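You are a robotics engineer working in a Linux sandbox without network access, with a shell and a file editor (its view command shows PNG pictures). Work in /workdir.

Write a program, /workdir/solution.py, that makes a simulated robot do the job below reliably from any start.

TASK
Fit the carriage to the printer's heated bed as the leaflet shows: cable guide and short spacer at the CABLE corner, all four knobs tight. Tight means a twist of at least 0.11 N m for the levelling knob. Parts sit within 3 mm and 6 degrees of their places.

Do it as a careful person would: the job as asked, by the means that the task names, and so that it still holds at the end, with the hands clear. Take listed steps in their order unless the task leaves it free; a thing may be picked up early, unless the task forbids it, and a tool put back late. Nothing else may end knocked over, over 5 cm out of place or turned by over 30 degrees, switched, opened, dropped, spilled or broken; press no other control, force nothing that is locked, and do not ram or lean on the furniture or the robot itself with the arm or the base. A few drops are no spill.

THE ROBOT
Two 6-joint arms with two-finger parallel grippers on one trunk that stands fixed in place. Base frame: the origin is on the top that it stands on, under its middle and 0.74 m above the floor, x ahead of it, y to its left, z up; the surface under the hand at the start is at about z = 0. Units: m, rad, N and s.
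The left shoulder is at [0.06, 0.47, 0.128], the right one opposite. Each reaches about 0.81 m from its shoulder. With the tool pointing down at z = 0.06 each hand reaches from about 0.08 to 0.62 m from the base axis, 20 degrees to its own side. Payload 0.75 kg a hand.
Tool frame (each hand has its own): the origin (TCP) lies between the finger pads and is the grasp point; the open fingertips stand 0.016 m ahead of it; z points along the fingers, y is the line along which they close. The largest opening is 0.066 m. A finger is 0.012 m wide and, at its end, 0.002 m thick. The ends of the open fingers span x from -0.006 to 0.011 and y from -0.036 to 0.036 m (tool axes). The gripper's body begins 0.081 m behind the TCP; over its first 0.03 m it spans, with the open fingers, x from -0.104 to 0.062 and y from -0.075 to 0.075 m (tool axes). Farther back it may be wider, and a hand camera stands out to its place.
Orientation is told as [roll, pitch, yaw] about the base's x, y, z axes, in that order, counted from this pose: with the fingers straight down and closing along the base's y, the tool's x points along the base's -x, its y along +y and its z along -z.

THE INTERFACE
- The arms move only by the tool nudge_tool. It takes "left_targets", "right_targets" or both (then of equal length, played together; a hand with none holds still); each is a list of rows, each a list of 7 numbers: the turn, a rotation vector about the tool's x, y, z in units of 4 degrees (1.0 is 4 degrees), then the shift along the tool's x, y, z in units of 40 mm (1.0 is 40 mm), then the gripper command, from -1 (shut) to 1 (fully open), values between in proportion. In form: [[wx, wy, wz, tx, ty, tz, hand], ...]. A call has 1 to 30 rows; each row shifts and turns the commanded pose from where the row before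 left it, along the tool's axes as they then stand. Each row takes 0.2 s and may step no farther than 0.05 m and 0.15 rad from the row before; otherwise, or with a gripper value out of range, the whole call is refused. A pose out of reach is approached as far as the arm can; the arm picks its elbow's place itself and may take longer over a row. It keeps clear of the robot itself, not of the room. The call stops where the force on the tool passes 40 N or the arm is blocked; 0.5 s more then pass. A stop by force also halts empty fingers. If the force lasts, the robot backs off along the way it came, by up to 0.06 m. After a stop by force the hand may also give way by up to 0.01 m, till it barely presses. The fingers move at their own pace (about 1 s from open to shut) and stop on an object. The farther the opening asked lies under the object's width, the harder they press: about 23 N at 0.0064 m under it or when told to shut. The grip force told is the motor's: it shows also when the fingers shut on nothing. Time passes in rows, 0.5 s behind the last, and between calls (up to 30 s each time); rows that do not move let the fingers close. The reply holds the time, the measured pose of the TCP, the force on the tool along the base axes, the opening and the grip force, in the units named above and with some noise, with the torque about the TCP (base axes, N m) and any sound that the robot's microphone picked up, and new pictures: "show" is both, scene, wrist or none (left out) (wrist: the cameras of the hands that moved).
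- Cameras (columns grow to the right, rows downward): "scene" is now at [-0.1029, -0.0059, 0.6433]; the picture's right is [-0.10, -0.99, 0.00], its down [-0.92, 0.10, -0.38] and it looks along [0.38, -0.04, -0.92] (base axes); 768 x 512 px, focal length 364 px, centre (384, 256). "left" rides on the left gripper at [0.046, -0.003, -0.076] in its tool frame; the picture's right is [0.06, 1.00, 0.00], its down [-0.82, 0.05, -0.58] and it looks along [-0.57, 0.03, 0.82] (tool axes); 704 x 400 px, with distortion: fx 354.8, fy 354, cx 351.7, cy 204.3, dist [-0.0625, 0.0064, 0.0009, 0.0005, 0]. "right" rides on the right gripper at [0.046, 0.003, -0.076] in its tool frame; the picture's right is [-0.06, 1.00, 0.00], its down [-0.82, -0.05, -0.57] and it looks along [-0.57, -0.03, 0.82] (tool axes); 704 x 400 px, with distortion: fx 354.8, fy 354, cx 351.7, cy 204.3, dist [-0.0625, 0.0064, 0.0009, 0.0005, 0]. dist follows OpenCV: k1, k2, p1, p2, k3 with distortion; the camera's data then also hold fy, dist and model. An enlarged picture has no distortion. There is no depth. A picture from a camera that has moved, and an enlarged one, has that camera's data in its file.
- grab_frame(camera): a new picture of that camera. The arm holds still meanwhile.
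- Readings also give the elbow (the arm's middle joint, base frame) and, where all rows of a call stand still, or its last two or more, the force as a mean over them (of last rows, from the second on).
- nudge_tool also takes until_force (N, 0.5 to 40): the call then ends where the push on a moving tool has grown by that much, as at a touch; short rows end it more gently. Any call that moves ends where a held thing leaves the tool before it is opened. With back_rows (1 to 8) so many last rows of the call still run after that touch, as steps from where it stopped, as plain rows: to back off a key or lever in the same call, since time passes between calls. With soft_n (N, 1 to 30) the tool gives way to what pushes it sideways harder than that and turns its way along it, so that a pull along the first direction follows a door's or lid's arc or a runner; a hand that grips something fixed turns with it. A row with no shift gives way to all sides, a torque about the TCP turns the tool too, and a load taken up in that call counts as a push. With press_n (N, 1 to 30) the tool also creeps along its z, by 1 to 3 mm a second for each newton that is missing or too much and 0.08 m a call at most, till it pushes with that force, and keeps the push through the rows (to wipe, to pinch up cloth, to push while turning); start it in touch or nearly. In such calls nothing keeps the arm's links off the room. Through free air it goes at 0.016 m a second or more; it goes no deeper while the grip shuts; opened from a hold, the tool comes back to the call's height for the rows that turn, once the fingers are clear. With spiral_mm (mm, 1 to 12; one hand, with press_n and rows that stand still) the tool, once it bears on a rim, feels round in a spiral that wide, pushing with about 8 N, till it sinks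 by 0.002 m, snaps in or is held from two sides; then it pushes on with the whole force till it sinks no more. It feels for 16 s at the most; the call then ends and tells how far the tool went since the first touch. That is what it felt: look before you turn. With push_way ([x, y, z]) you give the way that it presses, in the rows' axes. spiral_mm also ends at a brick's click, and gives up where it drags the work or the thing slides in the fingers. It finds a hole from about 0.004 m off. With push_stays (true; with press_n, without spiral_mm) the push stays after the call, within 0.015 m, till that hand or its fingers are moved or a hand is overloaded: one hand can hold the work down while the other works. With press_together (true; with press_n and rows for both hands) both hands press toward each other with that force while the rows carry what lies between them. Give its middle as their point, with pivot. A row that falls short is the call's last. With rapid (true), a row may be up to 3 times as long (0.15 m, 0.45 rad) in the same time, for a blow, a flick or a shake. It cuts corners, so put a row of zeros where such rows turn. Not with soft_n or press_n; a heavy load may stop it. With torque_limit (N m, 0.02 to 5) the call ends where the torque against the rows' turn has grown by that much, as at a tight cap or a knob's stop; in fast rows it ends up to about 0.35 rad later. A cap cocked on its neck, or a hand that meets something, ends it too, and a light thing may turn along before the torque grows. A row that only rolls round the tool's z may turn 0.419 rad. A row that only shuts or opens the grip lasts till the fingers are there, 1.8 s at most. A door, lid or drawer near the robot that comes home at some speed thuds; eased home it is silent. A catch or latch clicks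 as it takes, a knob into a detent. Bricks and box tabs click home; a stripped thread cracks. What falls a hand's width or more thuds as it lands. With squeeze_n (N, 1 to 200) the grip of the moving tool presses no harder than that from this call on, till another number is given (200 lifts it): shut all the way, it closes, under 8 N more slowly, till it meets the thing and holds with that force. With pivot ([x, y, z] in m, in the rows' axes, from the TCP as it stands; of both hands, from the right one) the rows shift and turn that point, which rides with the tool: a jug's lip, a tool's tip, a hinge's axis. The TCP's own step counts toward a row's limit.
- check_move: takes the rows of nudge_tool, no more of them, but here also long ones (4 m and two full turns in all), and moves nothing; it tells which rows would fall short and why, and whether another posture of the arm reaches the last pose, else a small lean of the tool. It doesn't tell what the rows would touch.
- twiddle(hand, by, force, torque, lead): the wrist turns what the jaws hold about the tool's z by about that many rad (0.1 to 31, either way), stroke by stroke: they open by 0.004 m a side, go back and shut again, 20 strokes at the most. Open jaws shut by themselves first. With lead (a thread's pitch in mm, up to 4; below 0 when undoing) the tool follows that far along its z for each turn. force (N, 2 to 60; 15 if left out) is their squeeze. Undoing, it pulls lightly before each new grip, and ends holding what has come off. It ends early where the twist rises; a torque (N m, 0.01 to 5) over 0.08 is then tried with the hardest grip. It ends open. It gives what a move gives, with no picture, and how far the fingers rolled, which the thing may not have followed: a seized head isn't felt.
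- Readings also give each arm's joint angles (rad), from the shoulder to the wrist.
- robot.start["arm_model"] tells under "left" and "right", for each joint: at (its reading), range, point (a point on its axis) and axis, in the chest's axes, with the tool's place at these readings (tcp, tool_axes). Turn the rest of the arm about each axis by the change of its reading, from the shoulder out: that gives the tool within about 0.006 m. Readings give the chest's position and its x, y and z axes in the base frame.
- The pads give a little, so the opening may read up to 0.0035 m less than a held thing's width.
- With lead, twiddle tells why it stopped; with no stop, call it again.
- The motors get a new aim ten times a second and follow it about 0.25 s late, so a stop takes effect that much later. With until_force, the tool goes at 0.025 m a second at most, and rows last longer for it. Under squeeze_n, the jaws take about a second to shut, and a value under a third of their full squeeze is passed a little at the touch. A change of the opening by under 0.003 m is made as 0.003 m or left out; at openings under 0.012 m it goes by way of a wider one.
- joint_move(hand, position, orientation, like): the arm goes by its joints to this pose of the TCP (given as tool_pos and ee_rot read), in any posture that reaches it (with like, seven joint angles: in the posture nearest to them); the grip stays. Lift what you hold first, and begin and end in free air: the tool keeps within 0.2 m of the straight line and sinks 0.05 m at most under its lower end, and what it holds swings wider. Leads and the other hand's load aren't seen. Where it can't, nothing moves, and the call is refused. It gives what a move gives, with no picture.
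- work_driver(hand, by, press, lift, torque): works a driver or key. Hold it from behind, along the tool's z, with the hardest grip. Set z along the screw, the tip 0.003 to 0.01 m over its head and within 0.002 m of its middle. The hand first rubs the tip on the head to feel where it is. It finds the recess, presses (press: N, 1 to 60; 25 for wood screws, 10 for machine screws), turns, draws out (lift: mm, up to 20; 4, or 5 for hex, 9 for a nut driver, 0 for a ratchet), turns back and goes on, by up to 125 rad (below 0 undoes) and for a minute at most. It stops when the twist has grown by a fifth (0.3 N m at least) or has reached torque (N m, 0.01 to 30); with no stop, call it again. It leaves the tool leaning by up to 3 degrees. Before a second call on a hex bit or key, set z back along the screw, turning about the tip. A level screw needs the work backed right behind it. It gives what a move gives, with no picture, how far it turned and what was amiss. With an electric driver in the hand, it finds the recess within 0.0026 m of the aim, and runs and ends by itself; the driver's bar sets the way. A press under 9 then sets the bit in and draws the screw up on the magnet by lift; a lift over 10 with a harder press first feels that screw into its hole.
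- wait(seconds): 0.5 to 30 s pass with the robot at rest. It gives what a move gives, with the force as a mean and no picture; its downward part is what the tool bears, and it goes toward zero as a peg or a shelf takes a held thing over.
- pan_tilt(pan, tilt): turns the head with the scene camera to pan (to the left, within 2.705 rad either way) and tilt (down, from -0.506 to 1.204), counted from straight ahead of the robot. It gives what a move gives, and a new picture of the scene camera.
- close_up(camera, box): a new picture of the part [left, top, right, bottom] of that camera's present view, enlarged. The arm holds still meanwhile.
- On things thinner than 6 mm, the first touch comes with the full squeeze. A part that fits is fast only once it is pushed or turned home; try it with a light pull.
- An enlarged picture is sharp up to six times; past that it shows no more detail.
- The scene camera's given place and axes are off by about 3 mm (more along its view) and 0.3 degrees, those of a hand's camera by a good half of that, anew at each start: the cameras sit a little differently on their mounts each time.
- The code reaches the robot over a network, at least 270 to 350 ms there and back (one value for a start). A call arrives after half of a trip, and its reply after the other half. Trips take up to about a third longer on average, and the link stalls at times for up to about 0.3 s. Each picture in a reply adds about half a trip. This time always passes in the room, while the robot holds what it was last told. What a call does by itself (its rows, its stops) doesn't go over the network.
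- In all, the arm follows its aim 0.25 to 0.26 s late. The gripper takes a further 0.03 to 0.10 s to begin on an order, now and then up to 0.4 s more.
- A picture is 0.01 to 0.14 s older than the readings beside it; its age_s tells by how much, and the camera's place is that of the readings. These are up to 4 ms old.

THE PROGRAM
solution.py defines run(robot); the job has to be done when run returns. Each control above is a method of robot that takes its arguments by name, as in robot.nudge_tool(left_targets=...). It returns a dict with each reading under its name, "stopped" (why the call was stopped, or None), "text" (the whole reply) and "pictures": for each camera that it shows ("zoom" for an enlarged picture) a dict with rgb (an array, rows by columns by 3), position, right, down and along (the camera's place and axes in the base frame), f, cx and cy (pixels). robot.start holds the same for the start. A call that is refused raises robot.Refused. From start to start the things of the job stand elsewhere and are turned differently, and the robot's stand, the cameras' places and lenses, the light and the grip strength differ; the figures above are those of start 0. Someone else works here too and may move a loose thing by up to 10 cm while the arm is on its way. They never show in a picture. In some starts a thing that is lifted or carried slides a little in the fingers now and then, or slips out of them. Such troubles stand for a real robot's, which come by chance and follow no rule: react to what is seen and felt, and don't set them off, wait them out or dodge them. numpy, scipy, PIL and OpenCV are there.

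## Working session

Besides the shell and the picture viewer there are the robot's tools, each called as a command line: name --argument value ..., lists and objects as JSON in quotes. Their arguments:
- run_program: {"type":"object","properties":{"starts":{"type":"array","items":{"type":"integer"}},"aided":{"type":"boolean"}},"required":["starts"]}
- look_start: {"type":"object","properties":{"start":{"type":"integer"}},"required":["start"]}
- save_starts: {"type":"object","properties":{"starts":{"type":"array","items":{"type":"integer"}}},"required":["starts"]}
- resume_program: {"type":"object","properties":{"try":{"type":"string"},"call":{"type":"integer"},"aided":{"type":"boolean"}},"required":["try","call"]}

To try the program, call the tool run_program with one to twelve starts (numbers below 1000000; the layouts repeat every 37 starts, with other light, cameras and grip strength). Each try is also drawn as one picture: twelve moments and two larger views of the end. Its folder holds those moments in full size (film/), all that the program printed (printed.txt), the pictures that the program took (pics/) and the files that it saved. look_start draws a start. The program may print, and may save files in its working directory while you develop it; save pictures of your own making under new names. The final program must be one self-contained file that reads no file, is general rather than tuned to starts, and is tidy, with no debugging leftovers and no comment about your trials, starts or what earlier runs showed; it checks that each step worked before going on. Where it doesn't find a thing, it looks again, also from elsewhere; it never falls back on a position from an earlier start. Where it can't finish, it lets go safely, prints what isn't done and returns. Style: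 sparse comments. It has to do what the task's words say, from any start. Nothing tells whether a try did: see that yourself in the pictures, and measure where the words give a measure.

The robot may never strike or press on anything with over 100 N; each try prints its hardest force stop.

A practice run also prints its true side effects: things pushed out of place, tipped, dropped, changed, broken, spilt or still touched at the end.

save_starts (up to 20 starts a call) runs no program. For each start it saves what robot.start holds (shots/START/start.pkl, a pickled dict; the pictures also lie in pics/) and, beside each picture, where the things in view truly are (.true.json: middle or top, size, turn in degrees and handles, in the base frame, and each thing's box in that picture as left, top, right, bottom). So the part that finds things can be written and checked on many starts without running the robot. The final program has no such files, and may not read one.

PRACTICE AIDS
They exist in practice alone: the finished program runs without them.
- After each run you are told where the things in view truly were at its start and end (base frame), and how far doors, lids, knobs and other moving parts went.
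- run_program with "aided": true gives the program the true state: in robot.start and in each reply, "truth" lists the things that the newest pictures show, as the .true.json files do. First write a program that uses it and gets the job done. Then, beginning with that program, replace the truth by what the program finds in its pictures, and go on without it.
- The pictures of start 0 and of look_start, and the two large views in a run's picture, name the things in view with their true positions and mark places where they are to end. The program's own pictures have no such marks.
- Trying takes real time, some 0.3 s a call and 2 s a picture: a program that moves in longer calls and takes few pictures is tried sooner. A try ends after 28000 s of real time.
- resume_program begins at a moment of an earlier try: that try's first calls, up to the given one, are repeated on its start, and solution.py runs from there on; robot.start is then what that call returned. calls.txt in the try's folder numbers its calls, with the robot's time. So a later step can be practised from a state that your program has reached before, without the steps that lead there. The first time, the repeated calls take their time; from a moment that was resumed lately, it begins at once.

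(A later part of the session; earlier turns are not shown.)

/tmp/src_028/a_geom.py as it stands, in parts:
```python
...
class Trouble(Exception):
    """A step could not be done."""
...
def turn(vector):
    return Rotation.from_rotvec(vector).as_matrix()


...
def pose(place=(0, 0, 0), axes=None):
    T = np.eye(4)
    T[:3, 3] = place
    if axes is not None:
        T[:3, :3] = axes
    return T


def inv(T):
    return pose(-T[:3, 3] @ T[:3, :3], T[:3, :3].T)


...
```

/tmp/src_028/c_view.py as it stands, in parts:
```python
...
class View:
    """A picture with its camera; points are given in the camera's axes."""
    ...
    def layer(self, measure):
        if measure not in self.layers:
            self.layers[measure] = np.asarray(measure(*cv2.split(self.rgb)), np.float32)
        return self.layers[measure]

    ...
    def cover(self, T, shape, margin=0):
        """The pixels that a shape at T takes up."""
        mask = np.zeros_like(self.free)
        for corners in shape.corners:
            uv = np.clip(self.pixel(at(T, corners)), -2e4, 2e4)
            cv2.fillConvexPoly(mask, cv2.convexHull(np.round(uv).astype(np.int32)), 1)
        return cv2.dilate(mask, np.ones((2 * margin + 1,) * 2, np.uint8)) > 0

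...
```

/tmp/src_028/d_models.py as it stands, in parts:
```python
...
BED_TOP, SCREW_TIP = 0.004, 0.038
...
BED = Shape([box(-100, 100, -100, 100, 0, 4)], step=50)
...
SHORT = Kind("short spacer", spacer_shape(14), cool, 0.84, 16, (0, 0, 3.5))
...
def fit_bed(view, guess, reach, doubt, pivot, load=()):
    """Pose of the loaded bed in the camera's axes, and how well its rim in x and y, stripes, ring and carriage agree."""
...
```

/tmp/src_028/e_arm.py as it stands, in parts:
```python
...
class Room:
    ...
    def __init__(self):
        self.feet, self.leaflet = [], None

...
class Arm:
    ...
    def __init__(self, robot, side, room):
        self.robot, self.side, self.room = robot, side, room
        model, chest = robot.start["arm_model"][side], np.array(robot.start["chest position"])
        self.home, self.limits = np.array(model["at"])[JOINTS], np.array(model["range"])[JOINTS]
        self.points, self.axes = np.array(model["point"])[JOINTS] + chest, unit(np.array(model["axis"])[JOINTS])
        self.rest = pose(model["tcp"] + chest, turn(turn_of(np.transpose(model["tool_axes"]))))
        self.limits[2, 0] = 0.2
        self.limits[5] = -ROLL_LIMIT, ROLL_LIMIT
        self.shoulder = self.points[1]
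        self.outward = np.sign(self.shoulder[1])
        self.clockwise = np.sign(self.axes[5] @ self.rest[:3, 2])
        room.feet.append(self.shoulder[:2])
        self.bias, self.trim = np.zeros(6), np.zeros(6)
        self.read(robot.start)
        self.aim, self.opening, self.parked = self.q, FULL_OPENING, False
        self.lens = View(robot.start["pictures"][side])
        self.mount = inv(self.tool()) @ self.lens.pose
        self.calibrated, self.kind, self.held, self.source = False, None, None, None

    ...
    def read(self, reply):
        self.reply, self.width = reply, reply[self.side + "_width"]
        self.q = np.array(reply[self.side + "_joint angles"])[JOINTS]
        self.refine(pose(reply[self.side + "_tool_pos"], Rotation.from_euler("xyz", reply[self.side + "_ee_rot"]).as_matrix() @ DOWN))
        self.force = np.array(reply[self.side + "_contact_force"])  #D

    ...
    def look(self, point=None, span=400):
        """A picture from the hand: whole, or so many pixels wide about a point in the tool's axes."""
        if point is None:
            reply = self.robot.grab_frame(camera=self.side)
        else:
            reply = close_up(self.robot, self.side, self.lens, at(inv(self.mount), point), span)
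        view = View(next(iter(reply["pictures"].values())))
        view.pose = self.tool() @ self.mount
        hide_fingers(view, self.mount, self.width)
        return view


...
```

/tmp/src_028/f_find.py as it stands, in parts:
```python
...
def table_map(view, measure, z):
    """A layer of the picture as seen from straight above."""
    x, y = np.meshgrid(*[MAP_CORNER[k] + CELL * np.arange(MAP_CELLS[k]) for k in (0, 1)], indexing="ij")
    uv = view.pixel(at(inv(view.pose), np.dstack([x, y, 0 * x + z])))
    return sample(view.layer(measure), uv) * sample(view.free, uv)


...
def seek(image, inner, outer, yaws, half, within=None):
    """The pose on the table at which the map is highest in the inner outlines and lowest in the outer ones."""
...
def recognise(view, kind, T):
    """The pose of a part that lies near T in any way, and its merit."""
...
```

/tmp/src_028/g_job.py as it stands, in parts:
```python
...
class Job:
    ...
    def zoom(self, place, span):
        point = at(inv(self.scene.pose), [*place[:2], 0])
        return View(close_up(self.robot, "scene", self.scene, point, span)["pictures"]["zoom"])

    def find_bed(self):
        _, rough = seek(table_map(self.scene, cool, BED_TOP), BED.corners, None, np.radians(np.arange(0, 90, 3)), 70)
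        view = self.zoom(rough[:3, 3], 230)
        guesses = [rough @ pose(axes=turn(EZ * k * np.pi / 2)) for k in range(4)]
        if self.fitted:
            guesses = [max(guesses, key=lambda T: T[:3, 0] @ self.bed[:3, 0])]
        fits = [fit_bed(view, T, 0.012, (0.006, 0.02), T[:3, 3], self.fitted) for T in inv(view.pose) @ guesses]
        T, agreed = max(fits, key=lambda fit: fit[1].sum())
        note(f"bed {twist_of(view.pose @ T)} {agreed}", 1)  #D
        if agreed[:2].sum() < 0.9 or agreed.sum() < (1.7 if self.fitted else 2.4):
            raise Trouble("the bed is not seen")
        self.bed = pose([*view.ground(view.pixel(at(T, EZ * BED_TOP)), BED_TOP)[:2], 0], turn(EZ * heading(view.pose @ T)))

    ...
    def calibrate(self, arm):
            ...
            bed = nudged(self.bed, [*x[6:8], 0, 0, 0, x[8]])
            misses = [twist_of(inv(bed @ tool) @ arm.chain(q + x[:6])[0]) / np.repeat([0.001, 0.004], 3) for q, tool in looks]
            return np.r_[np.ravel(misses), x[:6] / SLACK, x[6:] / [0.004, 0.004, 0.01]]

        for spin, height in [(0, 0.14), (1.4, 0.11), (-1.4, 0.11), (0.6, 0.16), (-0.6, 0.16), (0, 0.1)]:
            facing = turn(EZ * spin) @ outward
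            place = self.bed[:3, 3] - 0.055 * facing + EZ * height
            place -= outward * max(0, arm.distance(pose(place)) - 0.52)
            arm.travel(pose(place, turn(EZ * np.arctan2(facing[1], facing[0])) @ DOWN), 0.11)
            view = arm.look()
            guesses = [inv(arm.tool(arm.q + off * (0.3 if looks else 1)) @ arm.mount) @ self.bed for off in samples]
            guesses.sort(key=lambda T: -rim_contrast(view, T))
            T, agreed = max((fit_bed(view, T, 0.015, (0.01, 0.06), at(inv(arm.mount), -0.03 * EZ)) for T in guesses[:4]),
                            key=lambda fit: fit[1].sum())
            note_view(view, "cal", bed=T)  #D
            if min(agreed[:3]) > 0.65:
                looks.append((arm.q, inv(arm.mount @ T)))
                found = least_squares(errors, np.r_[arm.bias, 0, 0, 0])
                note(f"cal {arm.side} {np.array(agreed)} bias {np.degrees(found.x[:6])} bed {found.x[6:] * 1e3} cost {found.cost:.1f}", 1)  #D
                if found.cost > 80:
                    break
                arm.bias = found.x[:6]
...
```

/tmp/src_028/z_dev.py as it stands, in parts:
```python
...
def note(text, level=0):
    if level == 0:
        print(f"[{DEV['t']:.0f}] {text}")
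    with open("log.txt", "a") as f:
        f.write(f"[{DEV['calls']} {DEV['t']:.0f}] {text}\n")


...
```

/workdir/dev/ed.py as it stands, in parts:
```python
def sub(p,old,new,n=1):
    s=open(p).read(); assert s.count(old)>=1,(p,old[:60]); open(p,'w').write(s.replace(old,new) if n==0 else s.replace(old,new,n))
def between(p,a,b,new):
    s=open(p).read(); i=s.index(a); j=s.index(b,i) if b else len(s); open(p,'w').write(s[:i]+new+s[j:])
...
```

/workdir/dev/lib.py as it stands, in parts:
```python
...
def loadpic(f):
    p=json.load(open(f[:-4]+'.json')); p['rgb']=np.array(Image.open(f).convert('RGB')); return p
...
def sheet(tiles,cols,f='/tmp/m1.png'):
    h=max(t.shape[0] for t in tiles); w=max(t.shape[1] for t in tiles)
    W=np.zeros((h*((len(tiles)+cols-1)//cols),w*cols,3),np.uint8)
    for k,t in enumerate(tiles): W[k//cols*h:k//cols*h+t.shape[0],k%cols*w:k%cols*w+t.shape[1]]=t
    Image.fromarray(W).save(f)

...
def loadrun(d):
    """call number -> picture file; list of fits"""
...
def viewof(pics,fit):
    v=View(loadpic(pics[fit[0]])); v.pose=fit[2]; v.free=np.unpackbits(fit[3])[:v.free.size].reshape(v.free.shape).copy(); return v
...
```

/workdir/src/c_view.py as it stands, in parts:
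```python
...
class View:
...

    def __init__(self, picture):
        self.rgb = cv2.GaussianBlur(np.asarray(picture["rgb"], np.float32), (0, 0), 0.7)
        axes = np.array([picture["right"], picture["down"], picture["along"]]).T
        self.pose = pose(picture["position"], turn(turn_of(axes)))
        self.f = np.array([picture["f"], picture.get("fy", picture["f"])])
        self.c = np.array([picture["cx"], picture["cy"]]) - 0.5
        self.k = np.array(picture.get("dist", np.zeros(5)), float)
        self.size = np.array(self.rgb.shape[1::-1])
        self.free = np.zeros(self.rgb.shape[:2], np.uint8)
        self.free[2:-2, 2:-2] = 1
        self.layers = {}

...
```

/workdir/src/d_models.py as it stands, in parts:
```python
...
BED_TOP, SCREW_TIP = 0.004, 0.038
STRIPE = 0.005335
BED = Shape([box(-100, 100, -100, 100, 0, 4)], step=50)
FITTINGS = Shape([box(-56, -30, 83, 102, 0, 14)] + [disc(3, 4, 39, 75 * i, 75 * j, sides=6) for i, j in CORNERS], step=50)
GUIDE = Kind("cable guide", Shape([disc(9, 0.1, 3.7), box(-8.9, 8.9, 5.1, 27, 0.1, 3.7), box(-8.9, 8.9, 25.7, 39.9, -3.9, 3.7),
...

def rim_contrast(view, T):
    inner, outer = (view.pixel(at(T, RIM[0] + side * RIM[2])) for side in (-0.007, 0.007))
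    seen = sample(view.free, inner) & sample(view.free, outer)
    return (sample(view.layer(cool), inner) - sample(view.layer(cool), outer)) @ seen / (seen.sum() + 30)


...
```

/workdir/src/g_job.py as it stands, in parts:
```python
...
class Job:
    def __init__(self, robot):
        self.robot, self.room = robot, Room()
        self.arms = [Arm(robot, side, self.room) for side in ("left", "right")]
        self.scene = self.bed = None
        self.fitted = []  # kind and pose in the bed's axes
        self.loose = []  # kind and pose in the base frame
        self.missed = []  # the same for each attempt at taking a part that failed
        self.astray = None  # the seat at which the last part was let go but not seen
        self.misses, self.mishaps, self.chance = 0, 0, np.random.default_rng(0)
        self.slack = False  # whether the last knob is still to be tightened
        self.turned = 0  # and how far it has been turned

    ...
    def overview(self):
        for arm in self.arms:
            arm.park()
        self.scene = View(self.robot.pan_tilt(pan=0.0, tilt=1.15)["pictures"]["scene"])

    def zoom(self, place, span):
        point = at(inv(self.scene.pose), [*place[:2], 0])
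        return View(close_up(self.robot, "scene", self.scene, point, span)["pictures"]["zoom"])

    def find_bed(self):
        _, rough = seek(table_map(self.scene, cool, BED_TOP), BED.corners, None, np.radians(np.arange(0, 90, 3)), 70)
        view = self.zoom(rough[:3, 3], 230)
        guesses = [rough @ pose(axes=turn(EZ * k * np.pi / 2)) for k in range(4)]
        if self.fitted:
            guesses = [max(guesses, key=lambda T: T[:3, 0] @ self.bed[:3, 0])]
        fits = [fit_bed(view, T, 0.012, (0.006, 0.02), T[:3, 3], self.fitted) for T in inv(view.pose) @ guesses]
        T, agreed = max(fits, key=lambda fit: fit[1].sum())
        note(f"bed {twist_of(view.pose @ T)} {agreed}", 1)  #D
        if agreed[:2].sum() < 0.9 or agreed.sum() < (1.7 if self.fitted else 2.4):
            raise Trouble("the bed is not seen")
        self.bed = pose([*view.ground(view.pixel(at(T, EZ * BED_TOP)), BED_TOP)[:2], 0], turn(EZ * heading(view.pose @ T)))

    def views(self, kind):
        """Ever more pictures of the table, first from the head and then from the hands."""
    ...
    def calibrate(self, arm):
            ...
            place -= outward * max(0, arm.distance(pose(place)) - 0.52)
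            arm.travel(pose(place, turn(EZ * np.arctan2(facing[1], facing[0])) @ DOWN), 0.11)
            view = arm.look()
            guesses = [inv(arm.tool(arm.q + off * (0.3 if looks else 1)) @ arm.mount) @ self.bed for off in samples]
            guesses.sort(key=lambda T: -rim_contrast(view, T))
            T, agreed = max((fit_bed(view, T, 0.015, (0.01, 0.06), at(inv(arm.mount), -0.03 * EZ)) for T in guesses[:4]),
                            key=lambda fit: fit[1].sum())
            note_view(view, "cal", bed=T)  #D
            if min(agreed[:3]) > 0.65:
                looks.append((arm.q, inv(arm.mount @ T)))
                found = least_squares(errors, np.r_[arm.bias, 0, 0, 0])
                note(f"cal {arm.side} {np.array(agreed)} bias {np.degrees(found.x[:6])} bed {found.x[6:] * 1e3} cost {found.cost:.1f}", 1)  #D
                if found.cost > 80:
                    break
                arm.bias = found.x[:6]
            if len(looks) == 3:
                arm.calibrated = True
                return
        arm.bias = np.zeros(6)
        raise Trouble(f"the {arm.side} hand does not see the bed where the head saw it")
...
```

```bash
cd /workdir && cat > /tmp/c2.py <<'E'
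exec(open('/workdir/dev/lib.py').read())
def chroma(px): 
    m=np.log(np.median(px+1,0)); m=np.median(np.log(px+1)-np.log(px+1).mean(1,keepdims=True),0); return m
def side(f): return 'L' if (f[2]@np.array([0,0,0,1]))[1]>0 else 'R'
R=[]
for run in sorted(os.listdir('/workdir/runs')):
    if run[:3] not in('019','024','025','028'): continue
    try: pics,fits=loadrun(run)
    except Exception as e: continue
    o={}
    for f in fits:
        if f[1]=='cal':
            s='L' if 'left' in pics[f[0]] else 'R'
            v=viewof(pics,f); m=v.cover(f[4],BED)&(v.free>0)
            o.setdefault(s,[]).append(chroma(v.rgb[m]))
    fs=[f for f in fits if f[1]=='spot' and f[5][0]=='short spacer']
    sp=None
    if fs:
        f=fs[0]; v=viewof(pics,f); sp=chroma(v.rgb[v.cover(f[5][1],SHORT.shape)&(v.free>0)])
    sc=View(loadpic(sorted(glob.glob(f'/workdir/runs/{run}/pics/*_scene.png'))[1]))
    _, rough = seek(table_map(sc, cool, BED_TOP), BED.corners, None, np.radians(np.arange(0, 90, 3)), 70)
    c=chroma(sc.rgb[sc.cover(inv(sc.pose)@rough,BED)])
    fm=lambda c:f"{c[0]-c[2]:+.2f}/{c[1]-(c[0]+c[2])/2:+.2f}"
    print(run[4:].ljust(9),'L',' '.join(map(fm,o['L'][:3])),'R',' '.join(map(fm,o['R'][:3])),'| spacer',fm(sp) if sp is not None else None,'| scene',fm(c))
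E
python3 /tmp/c2.py
```

```text
start20   L -0.19/-0.00 -0.17/-0.00 -0.12/-0.01 R -0.20/-0.01 -0.19/-0.01 -0.21/-0.01 | spacer -0.16/+0.01 | scene -0.19/-0.02
start21   L -0.08/-0.00 -0.07/+0.00 -0.01/+0.00 R -0.09/-0.01 -0.10/-0.02 -0.09/-0.01 | spacer -0.05/+0.00 | scene -0.10/+0.01
start22   L -0.21/-0.01 -0.21/-0.01 -0.12/-0.01 R -0.18/-0.03 -0.16/-0.03 -0.17/-0.03 | spacer -0.18/-0.00 | scene -0.17/-0.01
start23   L -0.24/-0.03 -0.23/-0.03 -0.17/-0.02 R -0.21/-0.03 -0.20/-0.02 -0.22/-0.03 | spacer -0.20/-0.02 | scene -0.18/-0.03
start24   L -0.16/-0.02 -0.16/-0.02 -0.08/-0.01 R -0.17/-0.02 -0.16/-0.01 -0.18/-0.02 | spacer -0.15/-0.01 | scene -0.19/-0.01
start25   L -0.19/-0.01 -0.14/-0.01 -0.20/-0.00 R -0.05/-0.02 -0.06/-0.01 -0.07/-0.02 | spacer -0.15/+0.00 | scene -0.13/-0.01
start26   L -0.15/-0.04 -0.12/-0.03 -0.10/-0.04 R -0.21/-0.01 -0.22/-0.01 -0.22/-0.01 | spacer -0.10/-0.02 | scene -0.24/-0.00
start40   L -0.18/-0.02 -0.15/-0.01 -0.10/-0.02 R -0.19/+0.01 -0.19/+0.01 -0.18/+0.01 | spacer -0.16/-0.00 | scene -0.13/+0.00
start41   L -0.26/-0.01 -0.25/-0.01 -0.18/-0.00 R -0.18/-0.02 -0.17/-0.01 -0.19/-0.02 | spacer -0.20/+0.00 | scene -0.17/-0.02
start51   L -0.12/-0.03 -0.14/-0.03 -0.08/-0.02 R -0.15/-0.03 -0.11/-0.03 -0.14/-0.03 | spacer -0.01/-0.02 | scene -0.05/-0.05
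start75   L -0.25/-0.00 -0.24/+0.00 -0.14/-0.00 R -0.20/-0.02 -0.20/-0.02 -0.20/-0.02 | spacer -0.22/+0.01 | scene -0.17/-0.01
start79   L -0.21/-0.02 -0.20/-0.02 -0.12/-0.01 R -0.17/-0.02 -0.17/-0.01 -0.17/-0.02 | spacer -0.17/-0.01 | scene -0.14/-0.02
start112  L -0.11/+0.00 -0.11/+0.00 -0.04/+0.01 R -0.14/-0.02 -0.15/-0.01 -0.14/-0.02 | spacer -0.13/+0.01 | scene -0.16/-0.02
start115  L -0.15/-0.02 -0.14/-0.02 -0.07/-0.01 R -0.16/-0.00 -0.16/+0.01 -0.17/-0.00 | spacer -0.11/-0.01 | scene -0.24/-0.01
start116  L -0.04/-0.00 -0.06/+0.00 -0.01/+0.01 R -0.12/+0.01 -0.10/+0.01 -0.11/+0.00 | spacer +0.10/+0.00 | scene -0.12/+0.01
start43   L -0.08/-0.00 -0.10/-0.01 -0.00/+0.00 R -0.13/-0.01 -0.07/+0.00 -0.12/-0.00 | spacer -0.03/-0.01 | scene -0.09/-0.02
start44   L -0.33/-0.03 -0.30/-0.02 -0.28/-0.03 R -0.27/-0.03 -0.28/-0.02 -0.29/-0.03 | spacer -0.28/-0.01 | scene -0.19/-0.03
start46   L -0.13/-0.01 -0.13/-0.01 -0.05/-0.00 R -0.19/-0.01 -0.18/-0.01 -0.20/-0.01 | spacer -0.12/-0.00 | scene -0.22/-0.01
start48   L +0.07/-0.03 +0.06/-0.02 +0.16/-0.02 R -0.10/-0.01 -0.07/-0.01 -0.08/-0.02 | spacer +0.03/-0.03 | scene -0.10/+0.00
start52   L -0.08/-0.02 -0.08/-0.01 +0.02/-0.01 R -0.13/-0.00 -0.12/-0.00 -0.13/-0.01 | spacer -0.10/-0.01 | scene -0.08/-0.02
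start55   L -0.25/-0.01 -0.21/-0.01 -0.18/-0.02 R -0.19/-0.01 -0.21/-0.01 -0.20/-0.01 | spacer -0.19/-0.00 | scene -0.17/-0.00
start57   L -0.29/+0.01 -0.27/+0.01 -0.21/+0.01 R -0.16/-0.02 -0.14/-0.02 -0.16/-0.03 | spacer -0.27/+0.02 | scene -0.12/-0.01
start78   L -0.21/-0.00 -0.20/-0.00 -0.13/+0.01 R -0.18/-0.01 -0.18/-0.01 -0.19/-0.01 | spacer -0.15/+0.01 | scene -0.20/-0.01
start88   L -0.19/+0.01 -0.21/+0.01 -0.11/+0.01 R -0.19/-0.01 -0.17/-0.00 -0.19/-0.01 | spacer -0.15/+0.01 | scene -0.20/-0.01
start125  L -0.22/-0.02 -0.22/-0.02 -0.12/-0.01 R -0.20/-0.04 -0.21/-0.04 -0.20/-0.04 | spacer -0.19/-0.02 | scene -0.18/-0.06
start39   L -0.19/+0.00 -0.18/+0.00 -0.14/+0.01 R -0.19/-0.00 -0.17/+0.00 -0.19/-0.01 | spacer -0.13/+0.00 | scene -0.17/+0.01
start45   L -0.30/-0.03 -0.29/-0.03 -0.22/-0.03 R -0.19/-0.01 -0.18/-0.02 -0.19/-0.01 | spacer -0.26/-0.02 | scene -0.23/+0.01
start47   L -0.12/-0.03 -0.12/-0.03 -0.07/-0.03 R -0.08/-0.03 -0.07/-0.02 -0.10/-0.03 | spacer -0.11/-0.02 | scene -0.05/-0.03
start50   L -0.21/+0.00 -0.21/+0.01 -0.13/+0.00 R -0.16/-0.02 -0.13/-0.02 -0.17/-0.03 | spacer -0.15/+0.01 | scene -0.25/-0.02
start53   L -0.08/-0.01 -0.03/-0.01 -0.09/-0.01 R -0.13/+0.00 -0.15/+0.01 -0.16/+0.00 | spacer -0.03/+0.00 | scene -0.16/+0.01
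start54   L -0.23/-0.01 -0.21/-0.01 -0.18/-0.02 R -0.23/-0.03 -0.22/-0.03 -0.23/-0.03 | spacer -0.21/-0.00 | scene -0.23/-0.02
start56   L -0.15/-0.01 -0.17/-0.01 -0.05/-0.00 R -0.11/-0.03 -0.08/-0.02 -0.11/-0.02 | spacer -0.11/-0.01 | scene -0.14/-0.02
start58   L -0.22/-0.01 -0.22/-0.01 -0.14/+0.00 R -0.19/-0.01 -0.18/+0.00 -0.20/-0.01 | spacer -0.18/+0.00 | scene -0.16/-0.02
start74   L -0.19/-0.02 -0.19/-0.02 -0.10/-0.01 R -0.27/+0.01 -0.24/+0.02 -0.26/+0.01 | spacer -0.17/-0.00 | scene -0.15/-0.01
start77   L -0.14/-0.03 -0.15/-0.03 -0.06/-0.02 R -0.16/-0.03 -0.13/-0.02 -0.16/-0.03 | spacer -0.14/-0.02 | scene -0.17/-0.03
start86   L -0.16/-0.02 -0.13/-0.02 -0.10/-0.02 R -0.17/+0.01 -0.16/+0.01 -0.18/+0.01 | spacer -0.13/-0.01 | scene -0.13/-0.01
start27   L -0.28/-0.01 -0.31/-0.01 -0.18/-0.00 R -0.24/-0.01 -0.22/-0.00 -0.24/-0.01 | spacer -0.28/-0.00 | scene -0.18/-0.03
start28   L -0.24/-0.02 -0.23/-0.02 -0.14/-0.01 R -0.21/-0.02 -0.18/-0.01 -0.22/-0.02 | spacer -0.18/-0.01 | scene -0.20/-0.02
start29   L -0.35/-0.04 -0.33/-0.04 -0.27/-0.05 R -0.24/-0.04 -0.24/-0.03 -0.26/-0.04 | spacer -0.30/-0.03 | scene -0.20/-0.01
start30   L -0.17/-0.02 -0.17/-0.02 -0.09/-0.01 R -0.20/-0.02 -0.19/-0.01 -0.21/-0.02 | spacer -0.15/-0.01 | scene -0.22/-0.00
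start31   L +0.23/-0.05 +0.24/-0.05 +0.28/-0.05 R -0.05/-0.02 -0.07/-0.02 -0.08/-0.02 | spacer None | scene -0.04/-0.01
start32   L -0.26/-0.03 -0.26/-0.03 -0.18/-0.03 R -0.23/-0.03 -0.21/-0.03 -0.24/-0.04 | spacer -0.19/-0.02 | scene -0.28/-0.03
start33   L -0.25/-0.03 -0.24/-0.03 -0.17/-0.03 R -0.27/-0.01 -0.27/-0.01 -0.28/-0.02 | spacer -0.21/-0.02 | scene -0.22/-0.02
start34   L -0.28/-0.02 -0.27/-0.01 -0.18/-0.02 R -0.20/-0.01 -0.17/-0.01 -0.20/-0.02 | spacer -0.23/-0.00 | scene -0.14/-0.02
start35   L -0.12/-0.00 -0.12/-0.00 -0.05/+0.00 R -0.08/-0.00 -0.06/+0.00 -0.10/-0.01 | spacer -0.09/+0.01 | scene -0.08/-0.00
start36   L -0.14/-0.02 -0.12/-0.02 -0.05/-0.01 R -0.24/-0.01 -0.25/+0.00 -0.26/-0.01 | spacer -0.11/-0.01 | scene -0.14/-0.01
start59   L -0.08/-0.01 -0.09/-0.01 -0.01/-0.01 R -0.12/-0.00 -0.10/-0.00 -0.12/-0.01 | spacer -0.07/-0.00 | scene -0.05/-0.01
start60   L -0.25/-0.01 -0.25/-0.01 -0.15/-0.01 R -0.23/-0.03 -0.19/-0.02 -0.23/-0.03 | spacer -0.20/+0.00 | scene -0.28/-0.02
```

```bash
cd /workdir && cat > /tmp/c3.py <<'E'
exec(open('/workdir/dev/lib.py').read())
def warm(r,g,b): return (r-b)/(r+g+b+60)
pics,fits=loadrun('028_start31')
f=[f for f in fits if f[1]=='cal' and 'left' in pics[f[0]]][0]
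v=viewof(pics,f); m=v.cover(f[4],BED)&(v.free>0)
grey=np.median(v.rgb[m],0); print(grey)
g=np.array([0.92,0.99,1.09])/grey; g/=g.prod()**(1/3); print(g)
tiles=[]
for k in [f]+[f for f in fits if f[1].startswith('lost')][:3]+[f for f in fits if f[1]=='spot'][:2]:
    v=viewof(pics,k); print(k[:2],np.percentile(v.rgb[v.free>0],[50,80,95,99],axis=0).round().tolist())
    v.rgb=v.rgb*g.astype(np.float32)
    tiles+=[cv2.resize(np.clip(v.rgb,0,255).astype(np.uint8),(440,250)),cv2.resize(np.dstack([v.layer(cool),v.layer(reddish),v.layer(teal)])*255,(440,250)).astype(np.uint8)]
sheet(tiles,4)
E
python3 /tmp/c3.py
```

```text
[73.02  62.032 58.698]
[0.812 1.029 1.197]
(21, 'cal') [[193.0, 133.0, 96.0], [253.0, 182.0, 127.0], [255.0, 209.0, 176.0], [255.0, 232.0, 197.0]]
(66, 'lost0.44') [[194.0, 120.0, 79.0], [253.0, 172.0, 112.0], [255.0, 191.0, 125.0], [255.0, 196.0, 156.0]]
(76, 'lost0.45') [[179.0, 110.0, 72.0], [241.0, 159.0, 103.0], [255.0, 175.0, 114.0], [255.0, 179.0, 143.0]]
(159, 'lost0.41') [[160.0, 99.0, 66.0], [172.0, 109.0, 73.0], [236.0, 158.0, 108.0], [246.0, 169.0, 129.0]]
(28, 'spot') [[170.0, 107.0, 73.0], [243.0, 165.0, 113.0], [255.0, 178.0, 121.0], [255.0, 182.0, 142.0]]
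(32, 'spot') [[157.0, 102.0, 71.0], [192.0, 122.0, 99.0], [255.0, 187.0, 126.0], [255.0, 192.0, 130.0]]
```

View /tmp/m1.png

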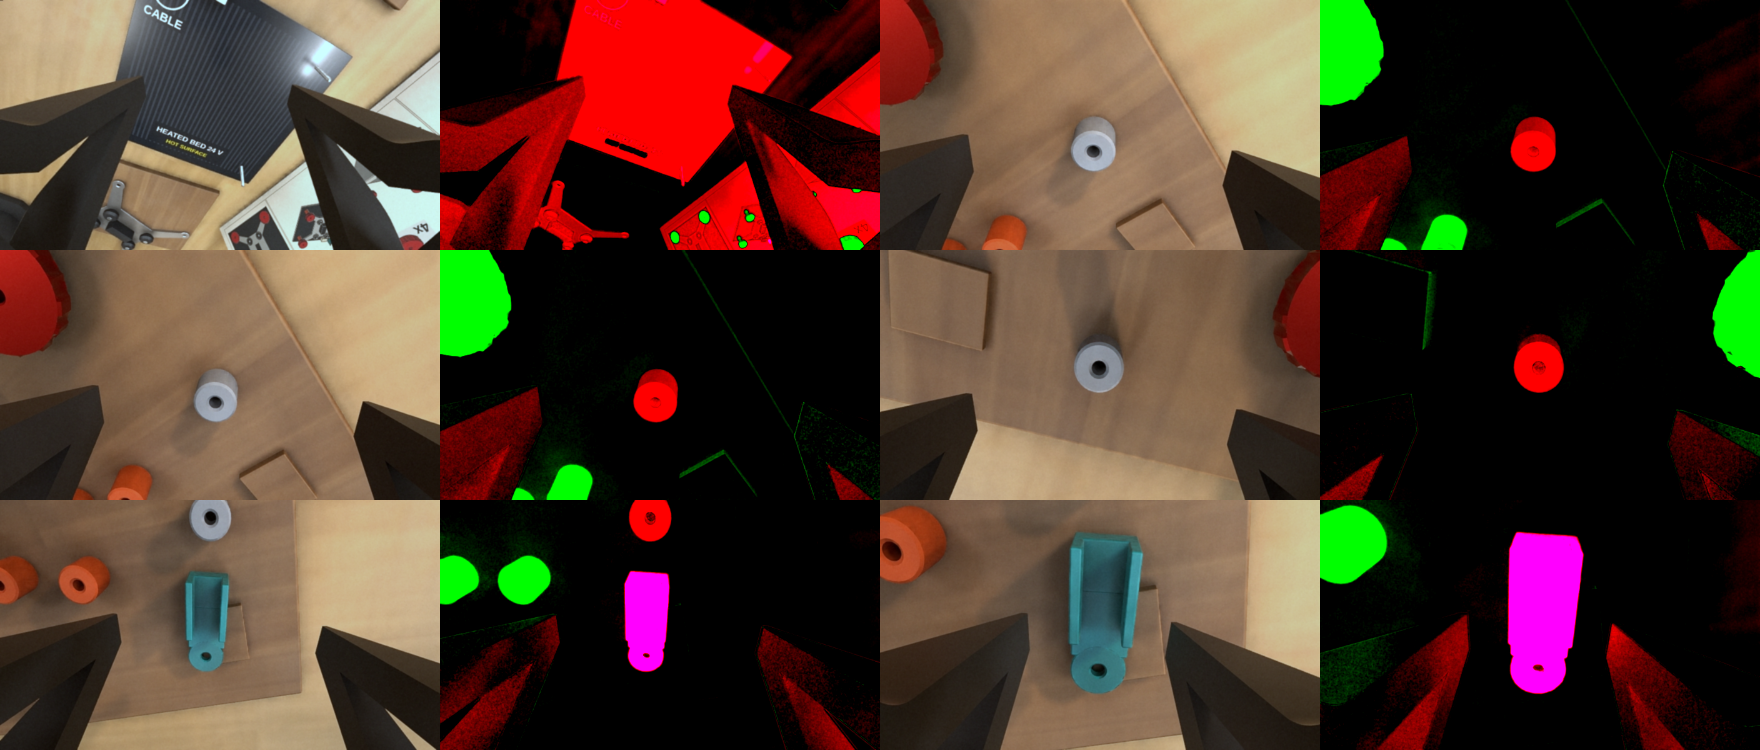

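```bash
cd /workdir && cat dev/ed.py && sed -n 50,75p src/e_arm.py && cat > /tmp/e1.py <<'E'
exec(open('/workdir/dev/ed.py').read())
sub(C,'''    def __init__(self, picture):
        self.rgb = cv2.GaussianBlur(np.asarray(picture["rgb"], np.float32), (0, 0), 0.7)''','''    def __init__(self, picture, gains=1):
        self.rgb = cv2.GaussianBlur(np.float32(np.asarray(picture["rgb"]) * gains), (0, 0), 0.7)''')
sub(D,'''def rim_contrast(view, T):''','''def white_balance(view, T):
    """Gains for red, green and blue that give the bed at T its own grey."""
    gains = BED_GREY / (np.median(view.rgb[view.cover(T, BED) & (view.free > 0)], axis=0) + 1)
    return gains / np.cbrt(gains.prod())


def rim_contrast(view, T):''')
sub(D,'''STRIPE = 0.005335
''','''STRIPE = 0.005335
BED_GREY = np.array([0.92, 0.99, 1.09])
''')
sub(Ef,'''view = View(next(iter(reply["pictures"].values())))''','''view = View(next(iter(reply["pictures"].values())), self.gains)''')
sub(Ef,'''        self.lens = View(robot.start["pictures"][side])''','''        self.lens, self.gains = View(robot.start["pictures"][side]), np.ones(3)''')
sub(G,'''tilt=1.15)["pictures"]["scene"])''','''tilt=1.15)["pictures"]["scene"], self.gains)''')
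sub(G,'''point, span)["pictures"]["zoom"])''','''point, span)["pictures"]["zoom"], self.gains)''')
sub(G,'''        self.scene = self.bed = None
''','''        self.scene = self.bed = None
        self.gains = np.ones(3)
''')
sub(G,'''            raise Trouble("the bed is not seen")
''','''            raise Trouble("the bed is not seen")
        if self.bed is None:
            self.gains = white_balance(view, T)
''')
sub(G,'''            if min(agreed[:3]) > 0.65:
                looks.append''','''            if min(agreed[:3]) > 0.65:
                if not looks:
                    arm.gains = arm.gains * white_balance(view, T)
                looks.append''')
E
python3 /tmp/e1.py; cat > /tmp/c4.py <<'E'
exec(open('/workdir/dev/lib.py').read())
rng=np.random.default_rng(0)
for run in '028_start31','028_start29','028_start35':
    pics,fits=loadrun(run)
    f=[f for f in fits if f[1]=='cal' and 'left' in pics[f[0]]][0]
    out=[]
    for c in (-0.7,-0.4,-0.2,0,0.2,0.4,0.6):
        p=loadpic(pics[f[0]]); p['rgb']=np.clip(p['rgb']*np.exp(np.array([c/2,0,-c/2])),0,255)
        v=View(p); v.pose=f[2]; v.free=np.unpackbits(f[3])[:v.free.size].reshape(v.free.shape).copy()
        gs=[f[4]@pose(rng.normal(size=3)*0.012,turn(rng.normal(size=3)*0.04)) for _ in range(300)]
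        gs.sort(key=lambda T:-rim_contrast(v,T))
        T,a=max((fit_bed(v,T,0.015,(0.01,0.06),np.array([0,0,0.06])) for T in gs[:4]),key=lambda f:f[1].sum())
        g=white_balance(v,T); out.append(f"{np.log(g[2]/g[0]):+.2f}:{min(a[:3]):.2f}")
    print(run,out)
pics,fits=loadrun('028_start31')
f=[f for f in fits if f[1]=='cal' and 'left' in pics[f[0]]][0]; g=white_balance(viewof(pics,f),f[4])
for f in [f for f in fits if f[1].startswith('lost')]:
    v=View(loadpic(pics[f[0]]),g); v.pose=f[2]; v.free=np.unpackbits(f[3])[:v.free.size].reshape(v.free.shape).copy()
    T,m=recognise(v,SHORT,pose([0.271,0.296,0.008])); print(f[:2],round(m,2),T[:3,3])
E
python3 /tmp/c4.py; python3 dev/slips.py 028 | tail -30
```

```text
def sub(p,old,new,n=1):
    s=open(p).read(); assert s.count(old)>=1,(p,old[:60]); open(p,'w').write(s.replace(old,new) if n==0 else s.replace(old,new,n))
def between(p,a,b,new):
    s=open(p).read(); i=s.index(a); j=s.index(b,i) if b else len(s); open(p,'w').write(s[:i]+new+s[j:])
A,B,C,D,Ef,F,G=('/workdir/src/'+n for n in('a_geom.py','b_shapes.py','c_view.py','d_models.py','e_arm.py','f_find.py','g_job.py'))
TR='/workdir/dev/trial.py'
        self.points, self.axes = np.array(model["point"])[JOINTS] + chest, unit(np.array(model["axis"])[JOINTS])
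        self.rest = pose(model["tcp"] + chest, turn(turn_of(np.transpose(model["tool_axes"]))))
        self.limits[2, 0] = 0.2
        self.limits[5] = -ROLL_LIMIT, ROLL_LIMIT
        self.shoulder = self.points[1]
        self.outward = np.sign(self.shoulder[1])
        self.clockwise = np.sign(self.axes[5] @ self.rest[:3, 2])
        room.feet.append(self.shoulder[:2])
        self.bias, self.trim = np.zeros(6), np.zeros(6)
        self.read(robot.start)
        self.aim, self.opening, self.parked = self.q, FULL_OPENING, False
        self.lens = View(robot.start["pictures"][side])
        self.mount = inv(self.tool()) @ self.lens.pose
        self.calibrated, self.kind, self.held, self.source = False, None, None, None

    def chain(self, q):
        T, axes, points = np.eye(4), [], []
        for axis, point, change in zip(self.axes, self.points, q - self.home):
            axes.append(T[:3, :3] @ axis)
            points.append(at(T, point))
            R = cv2.Rodrigues(axis * change)[0]
            T = T @ pose(point - R @ point, R)
        T = T @ self.rest
        return T, np.c_[np.cross(axes, T[:3, 3] - points), axes].T

    def tool(self, q=None):
028_start31 ['-0.31:0.24', '-0.01:0.92', '+0.19:0.92', '+0.38:0.92', '+0.57:0.01', '+0.77:0.07', '+0.96:0.00']
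028_start29 ['-0.86:0.29', '-0.57:0.40', '-0.37:0.91', '-0.18:0.94', '+0.02:0.94', '+0.21:0.92', '+0.41:0.89']
028_start35 ['-0.65:0.21', '-0.35:0.68', '-0.15:0.92', '+0.04:0.92', '+0.24:0.92', '+0.44:0.89', '+0.63:0.87']
(66, 'lost0.44') 0.98 [0.272 0.294 0.009]
(76, 'lost0.45') 0.97 [0.272 0.294 0.01 ]
(159, 'lost0.41') 0.94 [0.271 0.295 0.01 ]
(241, 'lost0.37') 0.08 [0.246 0.271 0.008]
(285, 'lost0.43') 0 [0.271 0.296 0.008]
(369, 'lost0.51') 0 [0.271 0.296 0.008]
(414, 'lost0.47') 0 [0.271 0.296 0.008]
028_start27 [164 318] sight held 0.83 moved [0.01 0.06 4.15] [ 0.27 0.76 -0.02] width 0.013 | [156 299] sight bed 1 1 [0.87 0.85 0.96 0. 0.
028_start27 [281 533] sight held 0.89 moved [ 0.28 -0.11 2.4 ] [ 0.54 0.26 -0.19] width 0.013 | [279 529] line up 0 miss [-0.63 0.75 -0.71] [
028_start27 14 grips
028_start28 [324 602] sight held 0.91 moved [ 0.01 -0.11 6.87] [ 0.24 -0.2 0.03] width 0.0174 | [319 590] sight bed 1 1 [0.86 0.62 0.64 0.41 
028_start28 15 grips
028_start29 14 grips
028_start30 [190 344] sight held 0.90 moved [-0.12 0.04 2.34] [ 0.22 -0.07 0. ] width 0.0135 | [187 336] sight held 0.77 moved [-0.01 0.06 0
028_start30 [270 470] sight held 0.86 moved [-0.05 -0.15 6.82] [ 0.05 -0.64 -0.16] width 0.0175 | [268 468] gripped 0.0175 held [ 3.36 0. 15.33
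028_start30 [692 1359] sight held 0.84 moved [ 0.59 -0.04 2.83] [ 0.22 3.81 -0.02] width 0.038 | [688 1344] rest 0.68 of 9 [0.07 0. 0. ]
028_start30 [740 1450] sight held 0.81 moved [-0.51 0.04 4.42] [-0.26 -2.96 3.07] width 0.038 | [737 1444] sight held 0.83 moved [ 0.05 -0.15
028_start30 14 grips
028_start31 1 grips
028_start32 13 grips
028_start33 12 grips
028_start34 [250 442] sight held 0.71 moved [-4.04 0.48 0.43] [-1.03 -0.28 0.1 ] width 0.0132 | [248 440] gripped 0.0133 held [ 4.54 0. 19.45
028_start34 12 grips
028_start35 14 grips
028_start36 [95 185] sight held 0.61 moved [-0.54 0.07 2.49] [-0.14 0.37 0. ] width 0.013 | [93 182] gripped 0.013 held [ 4.8 0. 19.56] t
028_start36 [357 671] sight held 0.81 moved [0.1 0.2 7.19] [-0.72 0.3 0.02] width 0.0175 | [354 661] sight held 0.82 moved [-0.25 -0.14 
028_start36 16 grips
028_start59 12 grips
028_start60 14 grips
```

```bash
cd /workdir && cat > /tmp/e2.py <<'E'
exec(open('/workdir/dev/ed.py').read())
sub(G,'''        if self.bed is None:
            self.gains = white_balance(view, T)
''','')
sub(G,'''        view = self.zoom(rough[:3, 3], 230)
        guesses = [rough''','''        if self.bed is None:
            self.gains = self.gains * white_balance(self.scene, rough)
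        view = self.zoom(rough[:3, 3], 230)
        guesses = [rough''')
sub(G,'''                if not looks:
                    arm.gains = arm.gains * white_balance(view, T)
''','')
sub(G,'''DOWN), 0.11)
            view = arm.look()
''','''DOWN), 0.11)
            if not looks:
                arm.gains = arm.gains * white_balance(arm.look(), self.bed)
                note(f"gains {arm.gains} scene {self.gains}", 1)  #D
            view = arm.look()
''')
between(D,'def white_balance','def rim_contrast','''def white_balance(view, bed):
    """Gains for red, green and blue that give the bed its own grey."""
    grey = np.median(view.rgb[view.cover(inv(view.pose) @ bed, BED) & (view.free > 0)], axis=0)
    gains = BED_GREY / (grey + 1)
    return gains / np.cbrt(gains.prod())


''')
E
python3 /tmp/e2.py; for s in 28 29 30 35 36; do echo == $s; grep -h "Looking again\|TROUBLE" runs/028_start$s/printed.txt | cut -c1-160; done; ls runs/028_start28; cat dev/lg.sh
```

```text
== 28
[1216] Looking again: the knob is not in the fingers.
== 29
[367] Looking again: the long spacer does not keep still.
== 30
[488] Looking again: the carriage has slid to the fingertips.
[1302] Looking again: the knob is not where it was seen.
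[1409] Looking again: the knob is not in the fingers.
== 35
[1172] Looking again: the knob is not in the fingers.
== 36
[612] Looking again: the right arm is blocked on its way.
[626] Looking again: the carriage is not in the fingers.
[1515] Looking again: the left arm is blocked on its way.
[1531] Looking again: the knob is not in the fingers.
calls.txt
film
film.png
fits.pkl
log.txt
moves.txt
ov
pics
printed.txt
solution.py
#!/bin/bash
# lg.sh run from_time to_time [pattern to drop]
awk -v a=$2 -v b=$3 '{t=$2; gsub(/\]/,"",t); if (t+0>=a && t+0<=b) print}' /workdir/runs/$1/log.txt | grep -v "TEXT\|detour\|${4:-settle\|ckpt}" | tr -s ' ' | cut -c1-${5:-170}
```

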